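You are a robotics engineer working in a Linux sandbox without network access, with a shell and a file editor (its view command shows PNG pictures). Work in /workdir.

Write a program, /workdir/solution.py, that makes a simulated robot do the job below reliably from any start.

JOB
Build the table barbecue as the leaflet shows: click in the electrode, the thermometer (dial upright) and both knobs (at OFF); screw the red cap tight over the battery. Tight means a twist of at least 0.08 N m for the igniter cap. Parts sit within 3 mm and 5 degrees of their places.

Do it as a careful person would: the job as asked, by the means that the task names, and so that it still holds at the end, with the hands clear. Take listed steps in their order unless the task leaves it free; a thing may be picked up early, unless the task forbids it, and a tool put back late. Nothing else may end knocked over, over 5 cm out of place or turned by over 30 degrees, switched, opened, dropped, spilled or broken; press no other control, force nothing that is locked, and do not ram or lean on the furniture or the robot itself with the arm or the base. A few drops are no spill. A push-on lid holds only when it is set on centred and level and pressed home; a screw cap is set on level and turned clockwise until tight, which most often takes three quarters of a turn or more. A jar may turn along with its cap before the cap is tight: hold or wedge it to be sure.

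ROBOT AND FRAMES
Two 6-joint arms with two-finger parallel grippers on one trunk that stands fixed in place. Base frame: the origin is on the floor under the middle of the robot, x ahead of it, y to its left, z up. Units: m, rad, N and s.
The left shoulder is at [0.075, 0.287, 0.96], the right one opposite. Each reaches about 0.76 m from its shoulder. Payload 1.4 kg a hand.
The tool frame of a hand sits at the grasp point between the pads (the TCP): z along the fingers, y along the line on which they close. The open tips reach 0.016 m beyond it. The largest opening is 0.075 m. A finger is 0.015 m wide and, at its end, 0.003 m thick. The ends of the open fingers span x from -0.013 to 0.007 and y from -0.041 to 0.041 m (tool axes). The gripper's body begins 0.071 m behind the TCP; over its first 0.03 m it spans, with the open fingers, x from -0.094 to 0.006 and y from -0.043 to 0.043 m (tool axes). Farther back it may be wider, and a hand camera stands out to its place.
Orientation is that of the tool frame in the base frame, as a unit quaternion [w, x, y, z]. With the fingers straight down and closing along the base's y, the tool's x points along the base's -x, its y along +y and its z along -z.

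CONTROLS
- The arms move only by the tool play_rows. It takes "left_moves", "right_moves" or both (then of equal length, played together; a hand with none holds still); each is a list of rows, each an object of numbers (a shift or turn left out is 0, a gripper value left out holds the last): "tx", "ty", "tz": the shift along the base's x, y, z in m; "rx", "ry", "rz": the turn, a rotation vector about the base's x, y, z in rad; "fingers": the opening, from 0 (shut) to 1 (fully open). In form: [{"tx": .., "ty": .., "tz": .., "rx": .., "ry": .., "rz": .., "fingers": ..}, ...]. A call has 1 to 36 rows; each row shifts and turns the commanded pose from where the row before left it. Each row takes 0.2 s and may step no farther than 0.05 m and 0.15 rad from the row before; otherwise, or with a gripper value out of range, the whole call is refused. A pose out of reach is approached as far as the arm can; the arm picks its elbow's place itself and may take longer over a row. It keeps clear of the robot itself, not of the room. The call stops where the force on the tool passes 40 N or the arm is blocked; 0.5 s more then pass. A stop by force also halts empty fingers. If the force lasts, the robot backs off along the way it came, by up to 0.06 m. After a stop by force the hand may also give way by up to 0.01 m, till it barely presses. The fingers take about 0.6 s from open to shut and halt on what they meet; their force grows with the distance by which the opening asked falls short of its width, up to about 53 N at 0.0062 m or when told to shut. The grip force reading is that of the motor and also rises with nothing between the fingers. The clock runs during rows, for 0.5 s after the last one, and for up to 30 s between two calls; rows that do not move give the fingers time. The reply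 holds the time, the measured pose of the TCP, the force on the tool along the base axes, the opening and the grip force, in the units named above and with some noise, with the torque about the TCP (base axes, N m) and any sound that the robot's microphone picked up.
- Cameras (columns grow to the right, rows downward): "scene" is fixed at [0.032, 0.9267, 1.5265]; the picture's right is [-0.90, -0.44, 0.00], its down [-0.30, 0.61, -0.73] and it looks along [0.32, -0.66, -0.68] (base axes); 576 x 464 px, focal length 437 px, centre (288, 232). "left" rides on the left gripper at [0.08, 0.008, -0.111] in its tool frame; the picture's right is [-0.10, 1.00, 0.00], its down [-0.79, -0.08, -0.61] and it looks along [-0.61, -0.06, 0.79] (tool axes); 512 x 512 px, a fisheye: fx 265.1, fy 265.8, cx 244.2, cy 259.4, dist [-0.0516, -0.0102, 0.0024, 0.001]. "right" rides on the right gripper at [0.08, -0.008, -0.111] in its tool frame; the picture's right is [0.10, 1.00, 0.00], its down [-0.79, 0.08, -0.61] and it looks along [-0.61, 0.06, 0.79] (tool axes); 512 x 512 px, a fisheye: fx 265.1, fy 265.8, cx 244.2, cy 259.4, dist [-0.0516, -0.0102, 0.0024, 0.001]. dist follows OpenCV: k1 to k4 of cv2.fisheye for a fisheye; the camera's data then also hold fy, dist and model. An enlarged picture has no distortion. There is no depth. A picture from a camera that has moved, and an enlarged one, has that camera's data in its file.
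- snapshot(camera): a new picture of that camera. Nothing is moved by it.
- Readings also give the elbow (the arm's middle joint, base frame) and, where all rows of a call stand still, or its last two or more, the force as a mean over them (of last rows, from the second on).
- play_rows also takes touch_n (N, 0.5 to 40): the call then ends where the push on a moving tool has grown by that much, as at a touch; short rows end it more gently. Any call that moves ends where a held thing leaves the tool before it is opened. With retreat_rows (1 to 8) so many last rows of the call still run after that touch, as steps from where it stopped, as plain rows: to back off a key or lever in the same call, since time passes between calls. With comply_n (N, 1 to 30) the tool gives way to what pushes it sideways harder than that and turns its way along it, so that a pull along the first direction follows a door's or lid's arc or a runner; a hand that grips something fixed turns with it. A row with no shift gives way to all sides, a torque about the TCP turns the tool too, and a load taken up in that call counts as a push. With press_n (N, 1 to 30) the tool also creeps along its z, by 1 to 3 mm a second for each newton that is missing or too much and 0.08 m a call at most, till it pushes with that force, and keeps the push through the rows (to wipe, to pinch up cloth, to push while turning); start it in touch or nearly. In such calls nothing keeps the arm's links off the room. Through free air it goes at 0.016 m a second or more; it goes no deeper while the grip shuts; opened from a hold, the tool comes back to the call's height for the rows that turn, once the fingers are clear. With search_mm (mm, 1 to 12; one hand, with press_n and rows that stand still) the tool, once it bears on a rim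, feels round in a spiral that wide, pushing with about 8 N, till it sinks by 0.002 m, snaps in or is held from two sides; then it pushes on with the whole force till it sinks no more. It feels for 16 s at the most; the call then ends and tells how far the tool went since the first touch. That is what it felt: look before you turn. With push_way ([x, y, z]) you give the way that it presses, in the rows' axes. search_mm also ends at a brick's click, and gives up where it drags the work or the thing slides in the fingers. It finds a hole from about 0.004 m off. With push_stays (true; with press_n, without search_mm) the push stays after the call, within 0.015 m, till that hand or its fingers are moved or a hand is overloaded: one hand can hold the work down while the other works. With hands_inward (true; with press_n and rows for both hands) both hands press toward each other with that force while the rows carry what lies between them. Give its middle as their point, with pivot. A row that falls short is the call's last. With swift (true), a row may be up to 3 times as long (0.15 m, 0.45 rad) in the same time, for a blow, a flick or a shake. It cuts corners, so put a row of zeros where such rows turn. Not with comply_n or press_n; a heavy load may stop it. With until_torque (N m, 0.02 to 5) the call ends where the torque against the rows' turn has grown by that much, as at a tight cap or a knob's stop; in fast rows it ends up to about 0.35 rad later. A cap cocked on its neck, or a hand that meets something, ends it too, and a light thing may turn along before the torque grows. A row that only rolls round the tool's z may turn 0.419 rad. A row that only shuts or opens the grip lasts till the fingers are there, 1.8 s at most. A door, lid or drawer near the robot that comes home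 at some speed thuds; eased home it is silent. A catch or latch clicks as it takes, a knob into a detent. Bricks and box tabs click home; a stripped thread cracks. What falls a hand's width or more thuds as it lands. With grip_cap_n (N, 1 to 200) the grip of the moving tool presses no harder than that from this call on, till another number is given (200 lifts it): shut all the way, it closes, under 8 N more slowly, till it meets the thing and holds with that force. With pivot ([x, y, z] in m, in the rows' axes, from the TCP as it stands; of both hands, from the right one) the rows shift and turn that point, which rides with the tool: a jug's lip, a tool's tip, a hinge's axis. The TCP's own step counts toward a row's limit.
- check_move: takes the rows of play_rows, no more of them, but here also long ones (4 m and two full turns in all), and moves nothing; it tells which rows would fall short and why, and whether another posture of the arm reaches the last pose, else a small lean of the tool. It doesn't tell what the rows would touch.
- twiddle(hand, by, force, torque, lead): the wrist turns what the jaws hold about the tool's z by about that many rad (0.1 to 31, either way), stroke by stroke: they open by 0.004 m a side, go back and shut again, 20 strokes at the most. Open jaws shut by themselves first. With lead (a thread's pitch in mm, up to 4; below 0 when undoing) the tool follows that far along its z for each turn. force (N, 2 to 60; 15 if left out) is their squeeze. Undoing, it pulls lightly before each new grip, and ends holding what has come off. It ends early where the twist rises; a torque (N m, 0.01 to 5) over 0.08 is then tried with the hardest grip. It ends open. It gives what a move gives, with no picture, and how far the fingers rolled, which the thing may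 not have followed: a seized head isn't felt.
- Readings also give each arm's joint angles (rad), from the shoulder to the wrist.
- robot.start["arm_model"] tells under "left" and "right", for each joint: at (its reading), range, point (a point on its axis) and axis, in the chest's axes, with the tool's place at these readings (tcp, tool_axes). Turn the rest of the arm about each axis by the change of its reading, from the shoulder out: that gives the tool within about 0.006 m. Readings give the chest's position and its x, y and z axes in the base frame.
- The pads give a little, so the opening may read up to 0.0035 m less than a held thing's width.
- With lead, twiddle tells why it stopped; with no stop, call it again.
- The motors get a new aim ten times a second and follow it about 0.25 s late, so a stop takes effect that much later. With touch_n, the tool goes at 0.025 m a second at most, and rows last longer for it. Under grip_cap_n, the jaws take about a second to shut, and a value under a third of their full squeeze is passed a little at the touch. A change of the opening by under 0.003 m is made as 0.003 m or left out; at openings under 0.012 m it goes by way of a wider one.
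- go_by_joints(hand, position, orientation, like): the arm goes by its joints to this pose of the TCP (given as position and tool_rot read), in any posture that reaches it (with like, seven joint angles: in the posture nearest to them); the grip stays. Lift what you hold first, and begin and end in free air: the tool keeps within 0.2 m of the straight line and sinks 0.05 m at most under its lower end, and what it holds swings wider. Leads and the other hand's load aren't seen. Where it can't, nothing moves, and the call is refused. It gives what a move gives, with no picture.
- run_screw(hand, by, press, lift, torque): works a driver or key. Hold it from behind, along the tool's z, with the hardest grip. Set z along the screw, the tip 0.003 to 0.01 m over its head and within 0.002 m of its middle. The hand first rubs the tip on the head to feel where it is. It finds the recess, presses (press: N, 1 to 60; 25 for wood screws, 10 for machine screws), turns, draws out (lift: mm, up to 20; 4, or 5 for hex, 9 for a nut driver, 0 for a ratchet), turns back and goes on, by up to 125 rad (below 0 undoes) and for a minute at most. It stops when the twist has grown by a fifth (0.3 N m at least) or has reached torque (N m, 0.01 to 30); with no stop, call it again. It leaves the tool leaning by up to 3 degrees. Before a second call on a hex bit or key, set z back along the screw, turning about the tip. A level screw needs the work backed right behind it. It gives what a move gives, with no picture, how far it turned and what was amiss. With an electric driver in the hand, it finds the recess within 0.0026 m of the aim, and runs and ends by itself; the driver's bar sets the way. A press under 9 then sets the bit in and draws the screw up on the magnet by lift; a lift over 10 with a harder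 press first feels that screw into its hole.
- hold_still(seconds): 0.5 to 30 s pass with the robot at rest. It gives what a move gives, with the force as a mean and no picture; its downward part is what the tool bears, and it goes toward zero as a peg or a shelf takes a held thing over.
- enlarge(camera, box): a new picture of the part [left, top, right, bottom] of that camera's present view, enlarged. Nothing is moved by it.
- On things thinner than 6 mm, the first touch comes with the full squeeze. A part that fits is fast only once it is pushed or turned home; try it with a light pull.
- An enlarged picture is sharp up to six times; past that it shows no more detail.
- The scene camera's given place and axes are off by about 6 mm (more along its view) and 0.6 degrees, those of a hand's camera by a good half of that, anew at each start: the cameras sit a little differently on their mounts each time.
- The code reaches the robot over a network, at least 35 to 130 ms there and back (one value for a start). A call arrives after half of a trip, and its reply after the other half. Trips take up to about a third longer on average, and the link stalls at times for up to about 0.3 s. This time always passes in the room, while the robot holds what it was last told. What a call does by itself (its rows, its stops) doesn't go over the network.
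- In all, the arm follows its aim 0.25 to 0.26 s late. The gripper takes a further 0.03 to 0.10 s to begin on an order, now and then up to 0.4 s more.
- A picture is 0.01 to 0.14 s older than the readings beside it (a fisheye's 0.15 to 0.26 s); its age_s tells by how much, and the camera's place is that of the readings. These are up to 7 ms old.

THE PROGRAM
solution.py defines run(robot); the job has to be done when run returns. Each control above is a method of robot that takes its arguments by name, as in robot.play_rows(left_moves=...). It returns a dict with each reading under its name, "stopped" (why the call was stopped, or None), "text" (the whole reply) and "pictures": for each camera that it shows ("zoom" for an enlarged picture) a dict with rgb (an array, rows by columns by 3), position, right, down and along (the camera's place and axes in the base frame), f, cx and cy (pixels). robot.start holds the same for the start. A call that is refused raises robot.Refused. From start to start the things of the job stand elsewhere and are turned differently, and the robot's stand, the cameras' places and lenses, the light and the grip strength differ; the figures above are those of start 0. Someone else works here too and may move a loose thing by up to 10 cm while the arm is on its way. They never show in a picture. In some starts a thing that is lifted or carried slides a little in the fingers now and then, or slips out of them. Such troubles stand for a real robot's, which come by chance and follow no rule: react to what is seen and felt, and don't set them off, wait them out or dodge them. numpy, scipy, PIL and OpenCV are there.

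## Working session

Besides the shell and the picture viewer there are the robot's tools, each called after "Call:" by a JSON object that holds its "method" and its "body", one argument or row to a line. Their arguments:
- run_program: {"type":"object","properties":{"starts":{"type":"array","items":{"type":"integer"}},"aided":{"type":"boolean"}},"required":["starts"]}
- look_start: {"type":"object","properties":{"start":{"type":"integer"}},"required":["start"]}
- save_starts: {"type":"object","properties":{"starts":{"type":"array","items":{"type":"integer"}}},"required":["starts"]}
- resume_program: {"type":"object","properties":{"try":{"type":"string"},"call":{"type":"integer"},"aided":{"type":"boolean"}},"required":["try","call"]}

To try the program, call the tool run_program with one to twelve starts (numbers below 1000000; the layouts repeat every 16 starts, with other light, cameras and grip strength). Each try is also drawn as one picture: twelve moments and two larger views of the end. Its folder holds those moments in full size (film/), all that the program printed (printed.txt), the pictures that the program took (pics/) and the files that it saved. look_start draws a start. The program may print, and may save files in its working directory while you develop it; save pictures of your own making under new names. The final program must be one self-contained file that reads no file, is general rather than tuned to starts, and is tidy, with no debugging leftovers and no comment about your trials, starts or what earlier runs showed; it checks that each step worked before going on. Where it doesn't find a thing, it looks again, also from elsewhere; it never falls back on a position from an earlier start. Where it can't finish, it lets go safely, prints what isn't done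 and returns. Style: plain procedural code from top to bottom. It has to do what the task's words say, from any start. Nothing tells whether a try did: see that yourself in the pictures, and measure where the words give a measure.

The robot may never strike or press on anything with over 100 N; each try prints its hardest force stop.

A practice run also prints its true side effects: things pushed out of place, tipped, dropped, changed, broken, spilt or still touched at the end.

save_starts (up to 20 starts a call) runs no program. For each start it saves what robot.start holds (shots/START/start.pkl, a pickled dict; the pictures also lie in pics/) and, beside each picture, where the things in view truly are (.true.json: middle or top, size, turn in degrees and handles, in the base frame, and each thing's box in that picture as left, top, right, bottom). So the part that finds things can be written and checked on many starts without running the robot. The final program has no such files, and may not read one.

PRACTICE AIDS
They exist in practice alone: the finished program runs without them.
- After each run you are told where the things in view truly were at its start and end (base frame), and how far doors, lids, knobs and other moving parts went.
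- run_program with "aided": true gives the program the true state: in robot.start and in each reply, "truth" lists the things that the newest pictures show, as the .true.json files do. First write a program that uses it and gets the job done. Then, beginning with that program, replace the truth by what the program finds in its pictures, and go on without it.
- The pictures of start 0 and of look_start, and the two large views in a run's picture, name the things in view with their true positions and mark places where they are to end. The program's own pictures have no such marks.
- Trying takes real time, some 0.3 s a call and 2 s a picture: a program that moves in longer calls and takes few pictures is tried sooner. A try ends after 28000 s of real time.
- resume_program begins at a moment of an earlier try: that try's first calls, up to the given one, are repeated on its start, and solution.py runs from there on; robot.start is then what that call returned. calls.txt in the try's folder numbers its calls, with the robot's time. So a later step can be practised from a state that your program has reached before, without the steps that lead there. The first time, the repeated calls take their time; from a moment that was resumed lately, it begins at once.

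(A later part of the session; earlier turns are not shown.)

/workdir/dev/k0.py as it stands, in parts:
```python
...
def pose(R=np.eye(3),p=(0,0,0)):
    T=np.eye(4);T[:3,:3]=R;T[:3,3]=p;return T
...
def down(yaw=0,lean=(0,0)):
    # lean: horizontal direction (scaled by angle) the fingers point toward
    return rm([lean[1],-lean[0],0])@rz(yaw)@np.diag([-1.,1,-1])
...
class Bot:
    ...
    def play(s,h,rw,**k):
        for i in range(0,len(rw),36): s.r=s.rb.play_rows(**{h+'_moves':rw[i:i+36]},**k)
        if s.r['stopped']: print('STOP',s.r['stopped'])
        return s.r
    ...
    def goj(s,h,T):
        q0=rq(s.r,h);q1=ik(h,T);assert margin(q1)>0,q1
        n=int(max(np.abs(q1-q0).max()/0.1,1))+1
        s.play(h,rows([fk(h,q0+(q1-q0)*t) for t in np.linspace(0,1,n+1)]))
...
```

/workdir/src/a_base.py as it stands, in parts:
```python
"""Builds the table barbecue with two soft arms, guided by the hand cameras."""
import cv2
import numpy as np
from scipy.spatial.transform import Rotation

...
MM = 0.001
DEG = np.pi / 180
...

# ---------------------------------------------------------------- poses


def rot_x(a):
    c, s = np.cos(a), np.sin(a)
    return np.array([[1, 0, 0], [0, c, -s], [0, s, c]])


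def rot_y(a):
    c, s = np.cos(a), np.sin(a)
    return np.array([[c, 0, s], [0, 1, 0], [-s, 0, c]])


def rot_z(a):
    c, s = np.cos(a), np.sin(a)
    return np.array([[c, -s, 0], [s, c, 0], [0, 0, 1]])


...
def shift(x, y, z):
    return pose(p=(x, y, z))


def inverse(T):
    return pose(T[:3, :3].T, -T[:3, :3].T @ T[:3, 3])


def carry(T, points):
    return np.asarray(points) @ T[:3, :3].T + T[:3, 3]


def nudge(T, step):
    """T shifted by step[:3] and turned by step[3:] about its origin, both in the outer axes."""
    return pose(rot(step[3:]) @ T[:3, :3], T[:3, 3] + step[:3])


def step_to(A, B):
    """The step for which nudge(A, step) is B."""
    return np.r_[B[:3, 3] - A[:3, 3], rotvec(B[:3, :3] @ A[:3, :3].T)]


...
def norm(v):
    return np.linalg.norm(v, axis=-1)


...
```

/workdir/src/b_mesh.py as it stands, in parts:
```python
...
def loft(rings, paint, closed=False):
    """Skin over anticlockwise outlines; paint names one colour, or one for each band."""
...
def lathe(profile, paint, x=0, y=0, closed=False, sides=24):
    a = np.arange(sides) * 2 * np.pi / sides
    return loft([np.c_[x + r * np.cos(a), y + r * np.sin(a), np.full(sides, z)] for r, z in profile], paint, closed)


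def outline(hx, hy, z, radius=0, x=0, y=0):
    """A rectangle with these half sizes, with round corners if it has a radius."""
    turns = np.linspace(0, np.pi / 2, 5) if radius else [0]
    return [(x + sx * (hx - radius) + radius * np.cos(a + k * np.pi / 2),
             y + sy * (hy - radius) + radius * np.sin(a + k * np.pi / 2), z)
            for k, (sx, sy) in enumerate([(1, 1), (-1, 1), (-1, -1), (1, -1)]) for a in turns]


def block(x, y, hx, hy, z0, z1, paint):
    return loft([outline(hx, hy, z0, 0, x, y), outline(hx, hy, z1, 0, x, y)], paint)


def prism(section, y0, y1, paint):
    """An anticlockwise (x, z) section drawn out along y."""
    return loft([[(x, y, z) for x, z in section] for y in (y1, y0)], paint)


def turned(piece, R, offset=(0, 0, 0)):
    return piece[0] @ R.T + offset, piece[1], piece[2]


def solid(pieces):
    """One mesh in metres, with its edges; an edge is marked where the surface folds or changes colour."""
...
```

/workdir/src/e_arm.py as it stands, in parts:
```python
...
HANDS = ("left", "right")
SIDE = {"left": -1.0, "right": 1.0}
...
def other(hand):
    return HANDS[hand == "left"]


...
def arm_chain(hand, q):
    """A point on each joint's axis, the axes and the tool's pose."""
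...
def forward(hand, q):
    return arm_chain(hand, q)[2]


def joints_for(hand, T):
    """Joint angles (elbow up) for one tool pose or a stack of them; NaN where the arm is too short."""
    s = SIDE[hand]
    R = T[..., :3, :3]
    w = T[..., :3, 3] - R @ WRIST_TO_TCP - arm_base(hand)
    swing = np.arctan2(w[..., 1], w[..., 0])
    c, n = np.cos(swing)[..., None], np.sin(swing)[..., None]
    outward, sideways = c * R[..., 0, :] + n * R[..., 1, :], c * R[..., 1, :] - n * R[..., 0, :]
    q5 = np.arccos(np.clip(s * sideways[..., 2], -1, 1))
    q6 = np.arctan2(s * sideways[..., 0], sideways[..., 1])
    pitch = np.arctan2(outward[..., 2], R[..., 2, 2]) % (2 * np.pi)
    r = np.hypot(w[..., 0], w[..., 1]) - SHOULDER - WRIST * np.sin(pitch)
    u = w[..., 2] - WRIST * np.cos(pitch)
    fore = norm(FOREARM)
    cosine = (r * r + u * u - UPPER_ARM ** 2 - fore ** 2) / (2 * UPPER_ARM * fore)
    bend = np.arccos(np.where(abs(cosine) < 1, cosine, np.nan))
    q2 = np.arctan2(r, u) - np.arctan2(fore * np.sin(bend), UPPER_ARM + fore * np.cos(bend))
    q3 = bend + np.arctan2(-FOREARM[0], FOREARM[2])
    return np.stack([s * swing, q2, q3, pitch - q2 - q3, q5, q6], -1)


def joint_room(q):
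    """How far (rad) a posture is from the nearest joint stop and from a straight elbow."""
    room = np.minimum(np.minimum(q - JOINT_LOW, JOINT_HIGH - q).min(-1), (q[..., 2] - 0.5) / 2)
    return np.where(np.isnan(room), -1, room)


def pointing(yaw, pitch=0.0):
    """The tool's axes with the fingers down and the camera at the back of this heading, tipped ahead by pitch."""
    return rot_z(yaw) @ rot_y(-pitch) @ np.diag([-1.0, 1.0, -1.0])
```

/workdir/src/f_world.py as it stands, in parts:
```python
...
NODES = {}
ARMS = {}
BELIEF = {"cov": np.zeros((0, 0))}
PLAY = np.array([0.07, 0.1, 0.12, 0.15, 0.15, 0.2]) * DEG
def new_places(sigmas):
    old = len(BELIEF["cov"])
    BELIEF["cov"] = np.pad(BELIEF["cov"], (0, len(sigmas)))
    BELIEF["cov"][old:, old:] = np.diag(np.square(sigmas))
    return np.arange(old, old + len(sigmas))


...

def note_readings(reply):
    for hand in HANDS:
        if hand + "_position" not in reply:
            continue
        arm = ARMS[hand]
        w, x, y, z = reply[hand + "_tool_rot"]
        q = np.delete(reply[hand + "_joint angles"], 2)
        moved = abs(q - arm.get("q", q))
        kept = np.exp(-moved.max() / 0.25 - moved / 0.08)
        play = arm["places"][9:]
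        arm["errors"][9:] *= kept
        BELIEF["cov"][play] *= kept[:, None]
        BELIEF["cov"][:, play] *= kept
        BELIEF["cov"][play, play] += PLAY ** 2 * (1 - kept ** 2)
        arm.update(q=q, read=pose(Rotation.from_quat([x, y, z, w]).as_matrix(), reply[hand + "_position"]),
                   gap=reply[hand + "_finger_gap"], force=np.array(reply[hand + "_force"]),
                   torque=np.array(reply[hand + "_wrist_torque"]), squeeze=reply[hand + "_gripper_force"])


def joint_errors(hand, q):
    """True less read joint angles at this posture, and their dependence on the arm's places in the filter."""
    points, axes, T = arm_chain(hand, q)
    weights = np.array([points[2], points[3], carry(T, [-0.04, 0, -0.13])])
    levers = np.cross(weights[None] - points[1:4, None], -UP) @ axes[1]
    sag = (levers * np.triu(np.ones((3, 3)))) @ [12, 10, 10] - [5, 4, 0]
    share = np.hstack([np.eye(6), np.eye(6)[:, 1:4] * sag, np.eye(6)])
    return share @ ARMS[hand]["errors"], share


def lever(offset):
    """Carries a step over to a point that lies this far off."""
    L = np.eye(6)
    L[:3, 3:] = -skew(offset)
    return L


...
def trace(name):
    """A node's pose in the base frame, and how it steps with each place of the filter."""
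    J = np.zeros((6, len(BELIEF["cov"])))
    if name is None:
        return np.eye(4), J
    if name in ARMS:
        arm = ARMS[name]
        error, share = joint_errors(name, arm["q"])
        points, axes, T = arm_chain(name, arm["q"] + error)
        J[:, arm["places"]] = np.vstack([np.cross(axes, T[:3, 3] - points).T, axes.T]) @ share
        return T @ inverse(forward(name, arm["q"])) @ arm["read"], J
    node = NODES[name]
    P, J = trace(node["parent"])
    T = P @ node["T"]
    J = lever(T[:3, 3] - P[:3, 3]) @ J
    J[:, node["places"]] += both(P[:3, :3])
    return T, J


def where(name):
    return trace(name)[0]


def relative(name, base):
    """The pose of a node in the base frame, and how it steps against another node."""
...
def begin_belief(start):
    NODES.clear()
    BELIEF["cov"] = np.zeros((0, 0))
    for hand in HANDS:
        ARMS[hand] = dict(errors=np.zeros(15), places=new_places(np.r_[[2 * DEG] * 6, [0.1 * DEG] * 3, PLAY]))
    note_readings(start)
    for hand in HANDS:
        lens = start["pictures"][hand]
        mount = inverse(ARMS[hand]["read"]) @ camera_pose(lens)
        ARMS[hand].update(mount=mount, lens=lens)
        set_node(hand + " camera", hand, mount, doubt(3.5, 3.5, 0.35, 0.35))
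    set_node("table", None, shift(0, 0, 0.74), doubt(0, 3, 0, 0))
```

```bash
cd /workdir && cat > solution.py <<'E'
import sys; sys.path.insert(0,'/workdir/dev')
from k0 import *
np.set_printoptions(precision=1,suppress=True,linewidth=200)
def run(robot):
    b=Bot(robot);h='left';log=open('out.txt','w')
    P=lambda:np.array(b.r['left_position'])
    row=lambda d:dict(zip(('tx','ty','tz'),map(float,d)))
    b.goj(h,pose(down(0,(0.15,0)),[0.43,0.25,0.92]));p0=P();o=[]
    for k in range(10):
        b.r=robot.hold_still(seconds=0.5 if k<6 else 3);o.append((P()-p0)*1e3)
    print('drift',*o,file=log)
    rng=np.random.default_rng(0)
    for mode in ('g1','g.6','dith'):
        for k in range(5):
            t=p0+rng.uniform(-.01,.01,3);o=[]
            for i in range(7):
                e=t-P();rw=[row(e*(.6 if mode=='g.6' and i else 1))]
                if mode=='dith':
                    a=np.array([0,1,-.8,.6,-.4,.2,0]);rw+=[row(d*np.array([.003,.001,.003])) for d in np.diff(a)]
                b.play(h,rw+[{}]);o.append((P()-t)*1e3)
            b.r=robot.hold_still(seconds=1.5);o.append((P()-t)*1e3)
            print(mode,*o,file=log)
    b.goj(h,pose(down(0),[0.26,0.25,0.92]));b.play(h,[{'fingers':0}]+[{}]*3)
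    b.goj(h,pose(down(0),[0.26,0.25,0.80]));b.play(h,[{}]*2);p0=P()
    b.play(h,[row([0,0,-.01])]*8,touch_n=3);print('touch',b.r['stopped'],(P()-p0)*1e3,b.r['left_force'],b.r['text'][-300:],file=log)
    for d in [-2]*7+[2]*12:
        b.play(h,[row([0,0,d/1000])]+[{}]*2);print(d,(P()-p0)*1e3,b.r['left_mean force'],file=log)
    for n in (3,15):
        b.play(h,[{}]*15,press_n=n);print('press',b.r['stopped'],(P()-p0)*1e3,b.r['left_force'],b.r['time_s'],b.r['text'][-300:],file=log)
        b.play(h,[{}]*3);print('after',(P()-p0)*1e3,b.r['left_mean force'],file=log)
    b.play(h,[row([0,0,.01])]*2+[{}]);print('up20',(P()-p0)*1e3,file=log)
    log.close()
E
```

```text
(no output)
```

Call:
{"method": "run_program", "body": {
  "starts": [7]
}}

```text
start 7: the program ran to its end; ended at 240 s after 160 calls; force stops 1, the hardest at 41 N; side effects: none; picture: runs/011_start7/film.png
truly, at the start (base frame, m): barbecue firebox middle [0.445, 0.206, 0.799], turned -89.0 degrees; foil grease cup middle [0.317, -0.004, 0.751], turned -88.0 degrees; burner tube middle [0.392, -0.276, 0.751], turned -84.0 degrees; burner tube middle [0.583, -0.235, 0.751], turned 96.0 degrees; flame tent middle [0.514, 0.015, 0.751], turned -95.0 degrees; flame tent middle [0.585, -0.057, 0.751], turned -90.0 degrees; flame tent middle [0.592, -0.162, 0.751], turned -95.0 degrees; half grate middle [0.353, 0.588, 0.747], turned -90.0 degrees; half grate middle [0.353, 0.433, 0.747], turned -90.0 degrees; igniter battery middle [0.472, -0.165, 0.765], turned 23.0 degrees; barbecue hood middle [0.541, 0.505, 0.793], turned -90.0 degrees; spark electrode middle [0.385, -0.082, 0.746], turned -178.0 degrees; burner knob middle [0.303, -0.074, 0.752], turned -49.0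 degrees; burner knob middle [0.272, -0.136, 0.752], turned -1.0 degrees; igniter cap middle [0.465, -0.211, 0.752], turned -9.0 degrees; hood thermometer middle [0.324, -0.199, 0.758], turned 179.0 degrees
truly, at the end (base frame, m): barbecue firebox middle [0.445, 0.206, 0.799], turned -89.0 degrees; foil grease cup middle [0.317, -0.004, 0.751], turned -88.0 degrees; burner tube middle [0.392, -0.276, 0.751], turned -84.0 degrees; burner tube middle [0.583, -0.235, 0.751], turned 96.0 degrees; flame tent middle [0.514, 0.015, 0.751], turned -95.0 degrees; flame tent middle [0.585, -0.057, 0.751], turned -90.0 degrees; flame tent middle [0.592, -0.162, 0.751], turned -95.0 degrees; half grate middle [0.353, 0.588, 0.747], turned -90.0 degrees; half grate middle [0.353, 0.433, 0.747], turned -90.0 degrees; igniter battery middle [0.472, -0.165, 0.765], turned 23.0 degrees; barbecue hood middle [0.541, 0.505, 0.793], turned -90.0 degrees; spark electrode middle [0.385, -0.082, 0.746], turned -178.0 degrees; burner knob middle [0.303, -0.074, 0.752], turned -49.0 degrees; burner knob middle [0.272, -0.136, 0.752], turned -1.0 degrees; igniter cap middle [0.465, -0.211, 0.752], turned -9.0 degrees; hood thermometer middle [0.324, -0.199, 0.758], turned 179.0 degrees
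STOP stopped in row 3 (left hand): the force on the tool changed by as much as was asked; the commanded pose now lies on the row's line, as far along as the tool got
STOP stopped in row 3 (left hand): the force on the tool passed its limit at 41 N (the readings are from after the stop); the commanded pose is now the measured one
```

```bash
cd /workdir && cat runs/011_start7/out.txt
```

```text
drift [ 1.3 -0.2 -0.8] [ 1.3 -0.2 -0.8] [ 1.3 -0.2 -0.9] [ 1.3 -0.2 -0.9] [ 1.3 -0.2 -0.9] [ 1.3 -0.2 -1. ] [ 1.3 -0.2 -1.1] [ 1.3 -0.2 -1.2] [ 1.3 -0.2 -1.2] [ 1.3 -0.2 -1.3]
g1 [0.3 0.5 1.7] [0.8 0.5 0.8] [-0.1 -0.3 -0.6] [-0.5  0.  -0.9] [-0.1  0.1 -0.7] [ 0.6 -0.5 -0.2] [ 0.8  0.4 -0.1] [ 0.7  0.4 -0.1]
g1 [ 3.5 -2.1 -0.1] [-1.7  0.4 -0.5] [-0.5  0.7  0. ] [-0.4  0.6  0.1] [0.6 0.1 0.8] [0.5 0.4 0.8] [-0.5 -0.8  0.5] [-0.6 -0.8  0.4]
g1 [-4.   0.7  0. ] [ 0.8 -0.4 -0.4] [ 0.8 -0.3 -0.3] [ 0.9  0.3 -0.2] [-1.2  0.3 -1.5] [ 1.7 -0.1  0.6] [-0.5  0.3 -0.8] [-0.6  0.3 -0.8]
g1 [-2.9 -0.6  2.6] [-0.2  0.4  0.4] [ 1.   0.1 -0.3] [ 1.2  0.1 -0.4] [-0.3  0.2 -1. ] [-0.4 -0.2 -1. ] [ 0.6 -0.1 -0.3] [ 0.8 -0.1 -0.2]
g1 [ 2.2 -0.2 -0.8] [1.  0.  0.9] [-0.6  0.   0.8] [-0.6  0.3  0.7] [-0.6 -0.1  0.6] [-0.5  0.1  0.3] [-0.5  0.1  0.3] [-0.5  0.1  0.3]
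g.6 [-1.6 -0.5 -2.2] [-0.8 -0.1 -2.1] [ 1.1 -0.3 -0.6] [ 1.9 -0.7  0.1] [1.3 0.3 0.9] [-0.7  0.   0.2] [-0.6  0.2  0.1] [-0.6  0.2  0.2]
g.6 [-0.8  1.1  3.1] [0.  0.7 1.4] [-0.7 -0.8  0.5] [-0.5 -0.3 -0.2] [-0.5 -0.3 -0.3] [ 0.3  0.6 -0.6] [ 0.1  0.2 -0.6] [ 0.1  0.2 -0.7]
g.6 [ 2.6 -1.1 -3.6] [ 1.6 -1.1 -1.5] [ 0.8 -0.4  0.7] [ 0.7 -0.4  0.7] [0.  0.4 0.6] [-0.2  0.3  0.5] [-0.9  0.4 -0.4] [-0.9  0.4 -0.3]
g.6 [0.2 0.7 1.6] [0.1 0.2 1.2] [-0.   0.5  0.8] [-0.1  0.   0.5] [-0.1  0.   0.4] [-0.3  0.   0.4] [-0.4 -0.2 -0.5] [-0.3 -0.2 -0.5]
g.6 [-2.8 -0.8  0.3] [-1.2 -0.  -0. ] [-1.   0.2 -0.3] [-0.1 -0.  -0.9] [ 0.6  0.2 -0.1] [ 0.6  0.3 -0. ] [ 0.5 -0.3 -0. ] [ 0.5 -0.3 -0.1]
dith [-0.3  0.9 -1.8] [ 1.8 -0.2  0.6] [-0.8  0.  -0.7] [0.2 0.3 0.2] [0.7 0.  0.9] [-1.8 -0.2 -1.5] [ 3.7 -0.4  2.7] [ 3.7 -0.4  2.7]
dith [-1.4 -0.4 -2.3] [-0.  -0.1  0.7] [-0.8  0.3 -0.1] [ 0.5 -0.3  0.3] [-1.2 -0.  -0.4] [1.5 0.2 1.5] [-2.5  0.2 -2. ] [-2.4  0.2 -1.9]
dith [ 3.4 -0.3  0.7] [-2.2  0.4 -0.5] [1.5 0.1 0.9] [-1.3  0.  -0.7] [0.5 0.2 0.1] [ 0.3 -0.5  0.4] [-0.5 -0.1 -0.2] [-0.5 -0.1 -0.2]
dith [-1.3  0.8  1. ] [ 0.1 -0.3 -0. ] [-0.4  0.3 -0.9] [ 1.5 -0.2  0.9] [-1.4  0.2 -1.5] [ 3.2 -0.5  2.3] [-2.9  0.2 -2.3] [-2.9  0.2 -2.2]
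dith [ 3.2 -0.3  2. ] [-3.3  0.8 -1.8] [ 1.7 -0.2  0.5] [-0.3 -0.3 -0.7] [ 0.2 -0.2 -0.3] [-0.3  0.  -0. ] [-0.4 -0.4 -0. ] [-0.4 -0.4  0.1]
touch stopped in row 3 (left hand): the force on the tool changed by as much as was asked; the commanded pose now lies on the row's line, as far along as the tool got [ -2.3   1.4 -13.8] [-0.1, -0.8, 3.3] z of: [2.443, -1.92]
chest position: [0.0001, 0.0001, 0.9599]
chest axes: [[1.0, 0.0, 0.0001], [0.0, 1.0, 0.0001], [-0.0001, -0.0001, 1.0]]
stopped in row 3 (left hand): the force on the tool changed by as much as was asked; the commanded pose now lies on the row's line, as far along as the tool got
-2 [ -2.5   1.2 -14.1] [-2.05, 0.42, 7.52]
-2 [ -2.7   1.4 -14.3] [-2.79, -0.4, 14.42]
-2 [ -2.9   1.7 -15. ] [-5.43, -0.93, 24.63]
-2 [ -4.2   2.1 -16.7] [-5.37, -1.4, 27.1]
-2 [ -4.4   2.3 -17.1] [-8.07, -1.56, 33.23]
-2 [ -2.7   0.6 -14.7] [-10.26, -2.1, 38.51]
-2 [ -3.4   0.9 -15.5] [-6.43, -3.52, 25.16]
2 [ -2.8   0.9 -14.5] [-3.68, -3.92, 18.78]
2 [ -2.8   0.8 -14.1] [-3.12, -3.02, 12.23]
2 [ -2.7   0.6 -13.7] [-0.71, -2.21, 4.02]
2 [ -4.7   1.8 -12.4] [1.08, -0.57, -1.25]
2 [ -5.5   1.7 -10.4] [-0.14, -0.12, -1.29]
2 [-5.1  1.9 -8.7] [0.17, -0.54, -1.51]
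2 [-5.9  1.7 -6.9] [-0.1, 0.02, -1.17]
2 [-5.4  1.6 -4.7] [-0.09, -0.02, -1.53]
2 [-5.2  1.9 -3.1] [0.48, -0.54, -1.27]
2 [-4.7  1.5 -0.6] [-0.02, 0.18, -1.54]
2 [-5.6  1.9  1.7] [0.31, -0.03, -1.44]
2 [-5.7  1.8  3.6] [-0.02, -0.04, -1.25]
press None [-6.7  1.8 -4.5] [-0.9, 0.4, 1.1] 233.0 nt angles: [0.492, 0.195, 0.0, 1.475, 1.461, 1.576, 0.48]
right_elbow: [0.123, -0.2659, 1.2191]
left joints allow a turn about the tool's z of: [2.443, -1.92]
chest position: [0.0002, 0.0001, 0.9599]
chest axes: [[1.0, 0.0, 0.0], [0.0, 1.0, 0.0], [0.0, 0.0, 1.0]]
stops so far: 1, the hardest at 41 N
after [-6.7  1.8 -4.6] [-0.14, -0.11, 1.06]
press None [ -8.8   3.3 -15.2] [-3.7, -2.0, 19.7] 237.7 2, 0.195, 0.0, 1.475, 1.461, 1.576, 0.48]
right_elbow: [0.123, -0.2659, 1.2191]
left joints allow a turn about the tool's z of: [2.269, -1.92]
chest position: [-0.0001, -0.0001, 0.9599]
chest axes: [[1.0, 0.0, 0.0003], [0.0, 1.0, 0.0002], [-0.0003, -0.0002, 1.0]]
stops so far: 1, the hardest at 41 N
after [ -8.7   3.3 -15.2] [-4.08, -2.23, 19.02]
up20 [-5.8  2.7 -0.2]
```

```bash
cd /workdir
python - <<'E'
s=open('/workdir/src/a_base.py').read()
s=s.replace("from scipy.spatial.transform import Rotation","from scipy.spatial import ConvexHull\nfrom scipy.spatial.transform import Rotation")
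s=s.replace('''def inverse(T):
    return pose(T[:3, :3].T, -T[:3, :3].T @ T[:3, 3])


def carry(T, points):
    return np.asarray(points) @ T[:3, :3].T + T[:3, 3]
''','''def spin(a):
    return pose(rot_z(a))


def raised(T, height):
    return shift(0, 0, height) @ T


def inverse(T):
    return np.linalg.inv(T)


def carry(T, points):
    """Points moved by a pose, or by each of a stack of poses."""
    moved = np.atleast_2d(points) @ np.swapaxes(T[..., :3, :3], -1, -2) + T[..., None, :3, 3]
    return moved if np.ndim(points) > 1 else moved[..., 0, :]
''')
s=s.replace('''

# ---------------------------------------------------------------- poses
''','''

# ---------------------------------------------------------------- poses
''')
s=s.rstrip()+'''


def tilt_of(T):
    return np.arccos(np.clip(T[..., 2, 2], -1, 1))


def pointing(yaw, pitch=0.0):
    """The tool's axes with the fingers down and the camera at the back of this heading, tipped ahead by pitch."""
    return rot_z(yaw) @ rot_y(-pitch) @ np.diag([-1.0, 1.0, -1.0])


'''
open('/workdir/src/a_base.py','w').write(s)
s=open('/workdir/src/e_arm.py').read()
s=s[:s.index('def pointing')]
open('/workdir/src/e_arm.py','w').write(s)
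s=open('/workdir/src/b_mesh.py').read()
s=s.rstrip()+'''


def shell(pieces, spacing=8):
    """Convex pieces for keeping clear: the planes of each, and dots along their edges."""
    planes = [np.unique(ConvexHull(points * MM).equations.round(5), axis=0) for points, _, _ in pieces]
    dots = [np.linspace(points[a], points[b], 2 + int(norm(points[a] - points[b]) / spacing))
            for points, faces, _ in pieces for quad in faces for a, b in zip(quad, np.roll(quad, 1)) if a < b]
    dots = np.vstack(dots) * MM
    kept = np.unique(np.rint(dots / (0.3 * spacing * MM)), axis=0, return_index=True)[1]
    return dict(planes=np.vstack(planes).astype(np.float32), starts=np.cumsum([0] + [len(p) for p in planes[:-1]]),
                dots=dots[kept], low=dots.min(0), high=dots.max(0))


def clearance(points, bodies, enough=0.03):
    """The least distance, up to enough, of each set of points (..., n, 3) from bodies given as (shell, pose)."""
    flat = points.reshape(-1, 3).astype(np.float32)
    least = np.full(len(flat), enough, np.float32)
    for body, T in bodies:
        corners = carry(T, np.stack(np.meshgrid(*zip(body["low"], body["high"])), -1).reshape(-1, 3))
        near = np.arange(len(flat))
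        for k in (2, 1, 0):
            column = flat[near, k]
            near = near[(column < corners[:, k].max() + enough) & (column > corners[:, k].min() - enough)]
        if len(near):
            local = carry(inverse(T).astype(np.float32), flat[near])
            heights = body["planes"][:, :3] @ local.T + body["planes"][:, 3:]
            least[near] = np.minimum(least[near], np.maximum.reduceat(heights, body["starts"]).min(0))
    return least.reshape(points.shape[:-1]).min(-1)


'''
open('/workdir/src/b_mesh.py','w').write(s)
E
cat > src/c_models.py <<'E'
# ---------------------------------------------------------------- the hand's shape, in the tool's axes

# z, then the edges in x, then the inner and the outer face beyond half the opening
FINGER = [(-65, -89.3, 6, 4.1, 23.4), (-55, -81.2, 6.1, 3.5, 24.9), (-40, -54.2, 6.2, 2.6, 18.9),
          (-25, -39.1, 6.3, 1.6, 12.5), (-12, -28.1, 6.4, 0.8, 7.3), (0, -17.4, 6.5, 0.5, 5.25), (14, -4, 6.5, 0.1, 3),
          (16, -3, 4.5, 0, 2.2)]
WIDEST = 0.075
WRIST_PIECES = [block(-44, 0, 50, 43, -101, -66, "hand"), lathe([(31, -215), (31, -101)], "hand", -44, sides=8),
                block(35, 0, 50, 8, -138, -124, "hand"), block(90, 0, 16, 22, -142, -106, "hand")]


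def finger_pieces(gap, first=0, last=len(FINGER)):
    rings = np.array([[(b, o, z), (a, o, z), (a, i, z), (b, i, z)] for z, a, b, i, o in FINGER[first:last]], float)
    rings[..., 1] += gap / MM / 2
    return [loft(rings, "hand"), loft(rings[:, ::-1] * (1, -1, 1), "hand")]


@functools.cache
def hand_shape(gap):
    fingers = finger_pieces(gap, 0, 3) + finger_pieces(gap, 2, 5) + finger_pieces(gap, 4)
    body = shell(fingers + WRIST_PIECES, 18)
    body["dots"] = np.vstack([body["dots"][body["dots"][:, 2] < -0.03], shell(fingers[2:], 7)["dots"]])
    return dict(mesh=solid(finger_pieces(gap) + WRIST_PIECES[:2]), shell=body)


def hand_at(gap):
    return hand_shape(round(float(min(gap, WIDEST)) * 2, 3) / 2)


# ---------------------------------------------------------------- the things, each upright on z = 0


def tube(profile, paint, height, sides=16):
    return turned(lathe(profile, paint, sides=sides), rot_x(-np.pi / 2), (0, 0, height))


def firebox_pieces():
    """The panel is at -y; the origin lies under the middle of the box."""
    body = loft([outline(125.5, 81.4, 27, 10.4), outline(130.5, 86, 104, 12.4), outline(136, 91, 104, 16.4),
                 outline(136, 91, 108, 16.4), outline(130, 85, 108, 10.4), outline(130, 85, 115, 10.4),
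                 outline(126, 81.1, 118, 6.4), outline(126, 81.1, 97.5, 6.4), outline(120, 75, 97.5, 1),
                 outline(120, 75, 29.5, 1)], ["green"] * 6 + ["grey"] * 3)
    walls = [block(0, 0, 131, 86, 0, 29.5, "green")]
    fittings = [block(0, -121.8, 125, 30.2, 46, 95, "green"),
                lathe([(10.7, 95), (10.7, 99.8), (7.3, 99.8), (7.3, 95)], "black", 0, -122, sides=16),
                lathe([(5.9, 29.5), (5.9, 39.3)], "steel", -52, 0, sides=16),
                lathe([(1.6, 39.3), (1.6, 46.3), (0.9, 48.3)], "brass", -52, 0, sides=8)]
    for s in (-1, 1):
        walls += [block(s * 125.5, 0, 5.5, 86, 29.5, 97.5, "green"), block(0, s * 80.5, 131, 5.5, 29.5, 97.5, "green"),
                  block(s * 128, 0, 2, 85, 97.5, 118, "green"), block(0, s * 83, 130, 2, 97.5, 118, "green"),
                  block(s * 131, 0, 5, 91, 97.5, 108, "green"), block(0, s * 86, 136, 5, 97.5, 108, "green")]
        fittings += [lathe([(2.6, 95), (2.6, 106.7), (1.4, 109.2)], "brass", s * 80, -122, sides=12),
                     lathe([(3.3, 41), (3.3, 48.6), (2.1, 51.6)], "brass", s * 80, -57, sides=12),
                     lathe([(2.25, 41), (2.25, 49.2), (1.1, 51.7)], "steel", s * 80, 57, sides=8),
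                     block(0, s * 72.4, 120, 3.3, 68.6, 68.7, "steel")]
        for e in (-1, 1):
            fittings += [block(s * 80, e * 57.1, 10.8, 8.9, 29.5, 41, "grey"),
                         block(s * 25.9, 1.1 + e * 53.9, 6.4, 1.25, 29.5, 37.6, "steel"),
                         block(s * 31.1, 1.1 + e * 48.7, 1.25, 6.4, 29.5, 37.6, "steel")]
            fittings += [prism([(e * x, 81.4), (e * x - 3, 77.4), (e * x - 3, 68.7), (e * x + 3, 68.7), (e * x + 3, 77.4)],
                               s * 72.4 - 3.3, s * 72.4 + 3.3, "steel") for x in (29.1, 50.9, 109.1)]
    return [body] + fittings, walls + fittings


def stand_pieces():
    foot = block(0, 0, 57, 204, 0, 95, "beech")
    leaflet = turned(block(0, 0, 1.5, 204, 0, 290, "white"), rot_y(0.32), (-60, 0, 95))
    behind = prism([(-65, 0), (60, 0), (60, 375), (25, 375), (-65, 95)], -210, 210, "beech")
    return [foot, leaflet], [behind]


def rack_pieces():
    wood = block(0, 0, 25, 55, 0, 24, "beech")
    return [wood] + [lathe([(r, 24), (r, 24.1)], "black", 0, y, sides=12) for r, y in ((2.5, -29), (7, 31))], [wood]


def electrode_pieces():
    return ([lathe([(5.5, 0), (6, 0.6), (6, 20.1), (2.9, 23.1)], "white", sides=20),
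             lathe([(0.9, 23.1), (0.9, 27.9)], "grey", sides=6)],
            [lathe([(6.2, 0), (6.2, 20), (1, 28)], "white", sides=12)])


def cup_pieces():
    return ([loft([outline(26.4, 48.6, 0, 7), outline(28, 49.5, 22, 7), outline(27, 48.5, 22, 6),
                   outline(25.5, 47.7, 3, 6)], "steel")], [block(0, 0, 28, 49.5, 0, 22, "steel")])


def burner_pieces():
    """The brass end is at -y."""
    rings = [lathe([(outer, 0), (outer, 2.5), (inner, 2.5), (inner, 0)], "steel", 0, y, True, 16)
             for outer, inner, y in ((9.6, 4.8, -57), (9.3, 3.3, 57))]
    body = tube([(5.5, -46), (7.5, -44.1), (8.7, -44), (8.7, -27.2), (7.5, -27.1), (7.5, 46.6), (5.5, 48.6)],
                ["brown", "brass", "brass", "brass", "brown", "brown"], 14.2)
    return (rings + [block(0, 0, 9.9, 48.5, 0, 6.6, "brown"), body],
            [block(0, 0, 10, 48.5, 0, 23, "brown"), block(0, 0, 9.6, 66.5, 0, 3, "steel")])


def tent_pieces():
    roof = [(0, 22), (-25, 9.6), (-25, 0), (-22.5, 0), (-22.5, 7), (0, 18.5), (22.5, 7), (22.5, 0), (25, 0), (25, 9.6)]
    points, faces, paint = prism(roof, -74, 74, "brown")
    ends = np.array([(0, 1, 4, 5), (1, 2, 3, 4), (5, 6, 9, 0), (6, 7, 8, 9)])
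    faces = np.vstack([faces[:10], ends[:, ::-1], ends + 10])
    return [(points, faces, paint[:1] * len(faces))], [prism(roof[:3] + roof[-2:], -74, 74, "brown")]


def grate_pieces():
    ends = [block(0, s * 76.3, 62, 3.2, 0, 13, "iron") for s in (-1, 1)]
    bars = [block(x, 0, 2.4, 73.1, 0.8, 12.8, "iron") for x in (-59.7, -48.4, -37, -11.4, 0, 11.4, 37, 48.4, 59.7)]
    return ends + bars, ends + [block(x, 0, 13.8, 73.1, 0, 13, "iron") for x in (-48.4, 0, 48.4)]


def knob_pieces():
    """The white mark points along +y."""
    return ([lathe([(17, 0), (17, 4.3), (14, 4.3), (14.2, 22)], "black"), block(0, 7.6, 1.6, 6, 22, 22.3, "white")],
            [lathe([(17.5, 0), (17.5, 4.3)], "black", sides=12), lathe([(15, 4.3), (15, 22.3)], "black", sides=12)])


def battery_pieces():
    return ([lathe([(7, 0), (7, 33.6), (7, 48.6)], ["blue", "white"], sides=20),
             lathe([(2.7, 48.6), (2.7, 50)], "steel", sides=12)], [lathe([(7.2, 0), (7.2, 50)], "blue", sides=12)])


def cap_pieces():
    return [lathe([(14.9, 4.3), (14.9, 24)], "red")], [lathe([(15.3, 0), (15.3, 24)], "red", sides=12)]


def hood_pieces():
    """The thermometer's hole is at -y."""
    dome = loft([outline(134.5, 89.5, 0, 9), outline(134.5, 89.5, 16.7, 9), outline(125.4, 80.7, 47.3, 9),
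                 outline(118.9, 72.5, 56.9, 9), outline(113.8, 66.5, 62.5, 9), outline(108.8, 61.5, 63.7, 9)], "green")
    fittings = [lathe([(11.7, 63.7), (11.7, 69), (2.5, 69), (2.5, 63.7)], ["steel", "steel", "black"], 0, -36.4, sides=16),
                block(0, 12, 61, 9, 88, 106, "wood")]
    fittings += [lathe([(5.5, 63.7), (5.5, 88)], "steel", s * 49, 12, sides=10) for s in (-1, 1)]
    return [dome] + fittings, [dome] + fittings


def thermometer_pieces():
    """The top of the dial is at +y."""
    arc = [(r * np.cos(a), r * np.sin(a)) for r, way in ((16.1, 1), (13.9, -1)) for a in np.linspace(0.81, 1.55, 4)[::way]]
    return ([lathe([(2.2, 0), (2.2, 24.2)], "steel", sides=10),
             lathe([(20, 24.2), (20, 34.2), (18.4, 36), (17, 36), (16.99, 36)], ["steel", "steel", "steel", "black"]),
             turned(block(7.6, 0, 6.1, 0.55, 36, 36.1, "red"), rot_z(-2.4)),
             lathe([(1.55, 36), (1.55, 36.2)], "white", sides=8),
             loft([[(x, y, z) for x, y in arc] for z in (36, 36.1)], "lime")],
            [lathe([(2.5, 0), (2.5, 24)], "steel", sides=6), lathe([(20.3, 24), (20.3, 36)], "steel", sides=16)])


def grips(points, width, yaws, pitches, depths, slack):
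    """Ways to hold a thing by these points: the hand's poses in the thing's frame, with what each costs."""
    found = []
    for (point, price), yaw, pitch, depth in itertools.product(points, yaws, pitches, depths):
        T = pose(pointing(yaw * DEG, pitch * DEG), np.array(point) * MM) @ shift(MM, 0, -depth * MM)
        cost = price + min((pitch / 45) ** 2, 1 + abs(pitch) / 180) + 0.08 * (depth - min(depths))
        found.append(dict(T=T, cost=cost, point=np.array(point) * MM, width=width * MM, slack=slack * MM))
    return found


def kind(pieces, turns=1, ways=(), rests=(np.eye(4),), **facts):
    """turns is the order of its symmetry about z; rests are the poses in which it can lie on the table."""
    body = shell(pieces[1])
    ways = [way for way in ways
            if clearance(carry(way["T"], hand_at(way["width"] + way["slack"])["shell"]["dots"]), [(body, np.eye(4))]) > MM]
    return dict(mesh=solid(pieces[0]), shell=body, turns=turns, grips=ways, rests=rests, **facts)


def lying(tilt, height, middle=0):
    return raised(pose(rot_y(tilt * DEG)), height * MM) @ shift(0, 0, -middle * MM)


def along(reach, height, price):
    return [((0, y, height), price * (y / reach) ** 2) for y in np.linspace(-reach, reach, 5)]


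ROUND = 24
LEANS, AROUND, BOTH_WAYS = range(-50, 51, 5), range(0, 360, 15), (0, 180)
KINDS = {}


def describe_kinds():
    KINDS.update(
        firebox=kind(firebox_pieces()), stand=kind(stand_pieces()), rack=kind(rack_pieces()),
        electrode=kind(electrode_pieces(), ROUND, grips([((0, 0, 11), 0), ((0, 0, 15), 0.1)], 12, [0], range(-135, 136, 5),
                                                        (8, 10, 12), 12),
                       (np.eye(4), lying(90, 6, 12)), squeeze=30),
        cup=kind(cup_pieces(), 2, grips(along(24, 15, 0.5), 55, BOTH_WAYS, LEANS, (6,), 14), squeeze=6),
        burner=kind(burner_pieces(), 1, grips(along(22, 10, 0.6), 18, BOTH_WAYS, LEANS, (8,), 14), squeeze=30),
        tent=kind(tent_pieces(), 2, grips(along(30, 5.5, 0.8), 50, BOTH_WAYS, LEANS, (11.5, 12.5), 14), squeeze=25),
        grate=kind(grate_pieces(), 2, grips(along(10, 7, 1), 27.6, BOTH_WAYS, LEANS, (10.5, 12), 15), squeeze=50),
        knob=kind(knob_pieces(), 1, grips([((0, 0, 14), 0)], 29, AROUND, LEANS, (8, 10), 16), squeeze=40),
        battery=kind(battery_pieces(), ROUND, grips([((0, 0, 43), 0), ((0, 0, 30), 0.5)], 14, [0], range(-135, 136, 5),
                                                    (9, 11), 16),
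                     (np.eye(4), lying(90, 7, 25)), squeeze=25),
        cap=kind(cap_pieces(), ROUND, grips([((0, 0, 16), 0)], 30, [0], LEANS, (7, 9), 14), squeeze=20),
        hood=kind(hood_pieces(), 1, grips([((x, 12, 97), (x / 20) ** 2) for x in (-20, -10, 0, 10, 20)], 18, (90, 270), [0],
                                          (0,), 24), squeeze=50),
        thermometer=kind(thermometer_pieces(), 1, grips([((0, 0, 30), 0)], 40, AROUND, range(-170, 181, 10), (8,), 14),
                         (np.eye(4), lying(52, 0.9), lying(90, 20, 30), lying(180, 36)), squeeze=30))


E
sed -i 's/^import cv2$/import functools\nimport itertools\n\nimport cv2/' src/a_base.py
cat > dev/t5.py <<'E'
exec(open('/workdir/dev/core.py').read())
t=time.time();describe_kinds();print(time.time()-t,{k:(len(v['grips']),len(v['shell']['planes']),len(v['shell']['dots'])) for k,v in KINDS.items()},len(hand_at(.03)['shell']['dots']))
E
python dev/t5.py
```

```text
0.6380963325500488 {'firebox': (0, 446, 2589), 'stand': (0, 7, 586), 'rack': (0, 6, 96), 'electrode': (330, 26, 61), 'cup': (0, 6, 92), 'burner': (0, 12, 136), 'tent': (0, 7, 140), 'grate': (0, 30, 392), 'knob': (1008, 28, 144), 'battery': (220, 14, 104), 'cap': (42, 14, 80), 'hood': (0, 150, 1345), 'thermometer': (864, 26, 118)} 494
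```

```bash
cd /workdir && python - <<'E'
s=open('src/c_models.py').read()
s=s.replace("LEANS, AROUND, BOTH_WAYS = range(-50, 51, 5), range(0, 360, 15), (0, 180)","LEANS, AROUND, ACROSS = range(-50, 51, 5), range(0, 360, 15), (90, 270)").replace("BOTH_WAYS","ACROSS")
s=s.replace("18, (90, 270), [0],\n                                          (0,), 24)","18, (0, 180), LEANS,\n                                          (3,), 24)")
s=s.replace("29, AROUND, LEANS, (8, 10), 16)","29, AROUND, range(-40, 41, 8), (8,), 16)")
open('src/c_models.py','w').write(s)
s=open('src/e_arm.py').read()
s=s.replace('''def joints_for(''','''def joint_motion(hand, q, point):
    """The step of a point of the tool (in the base frame) for a turn of each joint."""
    points, axes, _ = arm_chain(hand, q)
    return np.vstack([np.cross(axes, point - points).T, axes.T])


def joints_for(''')
open('src/e_arm.py','w').write(s)
s=open('src/f_world.py').read()
s=s.replace('''        points, axes, T = arm_chain(name, arm["q"] + error)
        J[:, arm["places"]] = np.vstack([np.cross(axes, T[:3, 3] - points).T, axes.T]) @ share
        return T @ inverse(forward(name, arm["q"])) @ arm["read"], J
''','''        T = forward(name, arm["q"] + error)
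        J[:, arm["places"]] = joint_motion(name, arm["q"] + error, T[:3, 3]) @ share
        return T, J
''')
a=s.index('def note_readings');b=s.index('def joint_errors')
s=s[:a]+'''def note_pose(hand, read):
    """Enters the tool's pose as the motors tell it; the play in the joints is forgotten as they move."""
    arm = ARMS[hand]
    q = joints_for(hand, read)
    if np.isnan(q).any():
        q = arm["encoders"]
    moved = abs(q - arm.get("q", q))
    kept = np.exp(-moved.max() / 0.25 - moved / 0.08)
    play = arm["places"][9:]
    arm["errors"][9:] *= kept
    BELIEF["cov"][play] *= kept[:, None]
    BELIEF["cov"][:, play] *= kept
    BELIEF["cov"][play, play] += PLAY ** 2 * (1 - kept ** 2)
    arm["q"] = q


def note_readings(reply):
    for hand in HANDS:
        w, x, y, z = reply[hand + "_tool_rot"]
        ARMS[hand].update(read=pose(Rotation.from_quat([x, y, z, w]).as_matrix(), reply[hand + "_position"]),
                          encoders=np.delete(reply[hand + "_joint angles"], 2), gap=reply[hand + "_finger_gap"],
                          force=np.array(reply.get(hand + "_mean force", reply[hand + "_force"])),
                          torque=np.array(reply[hand + "_wrist_torque"]), squeeze=reply[hand + "_gripper_force"])
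        note_pose(hand, ARMS[hand]["read"])


'''+s[b:]
s=s.replace('''def where(name):
    return trace(name)[0]
''','''def where(name):
    if name in NODES:
        return where(NODES[name]["parent"]) @ NODES[name]["T"]
    return np.eye(4) if name is None else forward(name, true_joints(name))
''')
s=s.replace('''def lever(''','''def true_joints(hand):
    return ARMS[hand]["q"] + joint_errors(hand, ARMS[hand]["q"])[0]


def lever(''')
s=s.replace('''ARMS[hand] = dict(errors=np.zeros(15), places=new_places(np.r_[[2 * DEG] * 6, [0.1 * DEG] * 3, PLAY]))''','''ARMS[hand] = dict(errors=np.zeros(15), places=new_places(np.r_[[2 * DEG] * 6, [0.1 * DEG] * 3, PLAY]),
                          lead=np.zeros(6))''')
s=s.rstrip()+'''


def things(*kinds):
    return [name for name, node in NODES.items() if "kind" in node and (not kinds or node["kind"] in kinds)]


def kind_of(name):
    return KINDS[NODES[name]["kind"]]


def holder_of(name):
    return NODES[name]["parent"] if NODES[name]["parent"] in HANDS else None


def load_of(hand):
    return next((name for name in things() if holder_of(name) == hand), None)


def middle_of(name):
    return carry(where(name), (kind_of(name)["shell"]["low"] + kind_of(name)["shell"]["high"]) / 2)


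def table_height():
    return NODES["table"]["T"][2, 3]


'''
open('src/f_world.py','w').write(s)
E
cat > src/g_motion.py <<'E'
# ---------------------------------------------------------------- moving an arm

RIG = {}
FRICTION = np.array([0.03, 0.13, 0.02, 0.32, 0.28, 0.4]) * DEG
SLAB = shell([block(0, 0, 2000, 2000, -500, 0, "table")], 9000)
BEAM = shell([block(0, 0, 135, 440, 860, 965, "hand"), block(0, 0, 80, 80, 0, 1600, "hand")], 9000)
PARKED = {hand: pose(pointing(-0.5 * SIDE[hand]), (0.2, -0.42 * SIDE[hand], 1.02)) for hand in HANDS}


class Trouble(Exception):
    """A step did not go as planned."""


def call(control, **arguments):
    reply = getattr(RIG["robot"], control)(**arguments)
    note_readings(reply)
    return reply


def row_of(step):
    return dict(zip(("tx", "ty", "tz", "rx", "ry", "rz"), np.asarray(step, float).tolist()))


def play(hand, rows, **options):
    """Plays rows, in as many calls as it takes, and tells why they were stopped, if they were."""
    for first in range(0, len(rows), 36):
        stopped = call("play_rows", **{hand + "_moves": rows[first:first + 36]}, **options)["stopped"]
        if stopped:
            ARMS[hand]["lead"][:] = 0
            return stopped
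    return None


def set_fingers(hand, gap, squeeze=200, wait=1):
    play(hand, [{"fingers": float(np.clip(gap / WIDEST, 0, 1))}] + [{}] * wait, grip_cap_n=squeeze)


def drive(hand, path, pace=1.0, wait=1, **options):
    """Goes through these true joint angles; each joint is led by as much as its friction holds it back."""
    arm, commands = ARMS[hand], []
    lead = arm["lead"]
    for k, q in enumerate(path):
        if k:
            ahead = path[min(k + 3, len(path) - 1)] - path[k - 1]
            lead = np.where(abs(ahead) > 0.3 * FRICTION, np.sign(ahead) * FRICTION, lead)
        commands.append(forward(hand, q - joint_errors(hand, q)[0] + lead - arm["lead"]))
    arm["lead"] = lead
    rows, last = [], commands[0]
    for T, following in zip(commands[1:], commands[2:] + [None]):
        if following is None or row_share(step_to(last, following)) > pace:
            step = step_to(last, T)
            count = 1 + int(row_share(step) / pace)
            rows += [row_of(step / count)] * count
            last = T
    return play(hand, rows + [{}] * wait, **options)


def row_share(step):
    return max(norm(step[:3]) / 0.045, norm(step[3:]) / 0.14)


def straight(hand, aim):
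    """The joint angles along a straight line of the tool."""
    start = where(hand)
    step = step_to(start, aim)
    path = joints_for(hand, np.array([nudge(start, step * t) for t in np.linspace(0, 1, 2 + int(4 * row_share(step)))]))
    if np.isnan(path).any():
        raise Trouble("out of reach")
    return path


def glide(hand, aim, pace=0.5, **options):
    return drive(hand, straight(hand, aim), pace, **options)


def miss_of(hand, aim, points):
    """How far these points of the tool are from where the aim would put them; height counts less."""
    return norm((carry(aim, points) - carry(where(hand), points)) * (1, 1, 0.35)).max()


def home_in(hand, aim, points, tolerance, tries=6):
    """Small corrections towards the aim. Wrist joints that are nearly right stay, and the big joints make up for them."""
    for _ in range(tries):
        if miss_of(hand, aim, points) < tolerance:
            return True
        q = true_joints(hand)
        step = straight(hand, aim)[-1] - q
        left = np.r_[0, 0, 0, np.where(abs(step[3:]) < 0.3 * DEG, step[3:], 0)]
        J = joint_motion(hand, q, carry(aim, points).mean(0))[:3]
        step += np.r_[np.linalg.solve(J[:, :3], J @ left), 0, 0, 0] - left
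        drive(hand, [q, q + 0.8 * step], 0.4)
    return miss_of(hand, aim, points) < tolerance


def obstacles(*apart):
    """All that stands in the room, but for these things and what the hands carry."""
    bodies = [(kind_of(name)["shell"], where(name)) for name in things() if name not in apart and not holder_of(name)]
    for name in things("stand"):
        bodies.append((SLAB, where(name) @ pose(rot_y(-np.pi / 2), (0.06, 0, 0))))
    return bodies + [(BEAM, np.eye(4))]


def hand_body(hand):
    return hand_at(ARMS[hand]["gap"])["shell"], where(hand)


def arm_dots(hand, postures):
    """Dots on the hand, on what it carries and round the wrist and the forearm, for each posture."""
    dots = hand_at(ARMS[hand]["gap"])["shell"]["dots"][::2]
    load = load_of(hand)
    if load:
        held = kind_of(load)["shell"]["dots"]
        dots = np.vstack([dots, carry(NODES[load]["T"], held[::1 + len(held) // 300])])
    ball = np.vstack([np.eye(3), -np.eye(3)])
    result = []
    for q in postures:
        points, _, T = arm_chain(hand, q)
        links = np.linspace(points[2], points[3], 5)[:, None] + 0.045 * ball
        result.append(np.vstack([carry(T, dots), links.reshape(-1, 3), points[4] + 0.075 * ball]))
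    return np.array(result)


def route(hand, goal, margin=0.02):
    """Joint angles along a free way to this posture: direct, or else by one or two postures drawn at random."""
    start = true_joints(hand)
    bodies = obstacles() + [(SLAB, where("table")), hand_body(other(hand))]
    reach = np.array([0.5, 0.5, 0.4, 0.25, 0.2, 0.15])
    ends = [(q, clearance(arm_dots(hand, [q]), bodies)[0]) for q in (start, goal)]

    def between(a, b):
        return np.linspace(a, b, 2 + int(norm((b - a) * reach) / 0.012))

    def free(postures):
        needed = np.min([room - 2 * MM + 0.25 * norm((postures - q) * reach) for q, room in ends], 0)
        return clearance(arm_dots(hand, postures), bodies) >= np.minimum(needed, margin)

    def open_way(a, b):
        postures = between(a, b)
        return free(postures[::4]).all() and free(postures).all()

    if open_way(start, goal):
        return between(start, goal)
    pick = np.random.default_rng(0)
    posts = start + pick.random((400, 1)) * (goal - start) + pick.standard_normal((400, 6)) * pick.random((400, 1)) * 0.5
    posts = posts[arm_room(hand, posts) > 0.08]
    posts = posts[free(posts)]
    posts = posts[np.argsort(norm((posts - start) * reach) + norm((posts - goal) * reach))][:90]
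    from_start, from_goal = [], []
    for post in posts:
        first, last = open_way(start, post), open_way(post, goal)
        ways = ([[post]] if first and last else [[post, b] for b in from_goal[:4]] if first
                else [[a, post] for a in from_start[:4]] if last else [])
        for way in ways:
            if len(way) == 1 or open_way(*way):
                return np.vstack([between(a, b) for a, b in zip([start] + way, way + [goal])])
        from_start += [post] * bool(first)
        from_goal += [post] * bool(last)
    raise Trouble("no free way")


def arm_room(hand, q):
    return joint_room(q - ARMS[hand]["errors"][:6])


def travel(hand, aim, alone=True, margin=0.02):
    """Takes the tool to a pose in free air; the other arm first gets out of the way."""
    if alone and norm(where(other(hand))[:3, 3] - PARKED[other(hand)][:3, 3]) > 0.04:
        travel(other(hand), PARKED[other(hand)], False)
    goal = joints_for(hand, aim)
    if arm_room(hand, goal) < 0:
        raise Trouble("out of reach")
    if drive(hand, route(hand, goal, margin), 0.6 if load_of(hand) else 1.0, 2):
        raise Trouble("the arm met something on its way")
    if row_share(step_to(where(hand), aim)) > 0.6:
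        raise Trouble("the arm fell short")


E
cat > dev/t5.py <<'E'
exec(open('/workdir/dev/core.py').read())
t=time.time();describe_kinds();print(time.time()-t,{k:(len(v['grips']),len(v['shell']['planes']),len(v['shell']['dots'])) for k,v in KINDS.items()},len(hand_at(.03)['shell']['dots']))
for h in HANDS: print(joints_for(h,PARKED[h]))
# survey candidates
begin_belief(pickle.load(open('shots/0/start.pkl','rb')))
for h,p,yaw,pitch in [('left',(.33,.22,1.05),-.15,.25),('left',(.33,.45,1.05),.4,.2),('right',(.33,-.15,1.05),.3,.2),('right',(.45,-.2,1.0),0,.45)]:
    q=joints_for(h,pose(pointing(yaw,pitch),p));print(q,joint_room(q))
E
python dev/t5.py
```

```text
0.6741092205047607 {'firebox': (0, 446, 2589), 'stand': (0, 7, 586), 'rack': (0, 6, 96), 'electrode': (330, 26, 61), 'cup': (210, 6, 92), 'burner': (210, 12, 136), 'tent': (420, 7, 140), 'grate': (360, 30, 392), 'knob': (264, 28, 144), 'battery': (220, 14, 104), 'cap': (42, 14, 80), 'hood': (210, 150, 1345), 'thermometer': (864, 26, 118)} 494
[-0.6686 -0.1578  1.8112  1.4882  1.5708 -0.1686]
[-0.6686 -0.1578  1.8112  1.4882  1.5708 -0.1686]
[0.2873 0.0096 1.5211 1.3631 1.6047 0.1331] 0.17286564493166545
[-0.5037  0.1639  1.3502  1.4286  1.5502 -0.1017] 0.1073898344667823
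[0.5006 0.1642 1.3497 1.4317 1.6104 0.1967] 0.10430810342771957
[0.2729 0.2622 1.4654 0.9786 1.6883 0.2469] 0.48268101774915595
```

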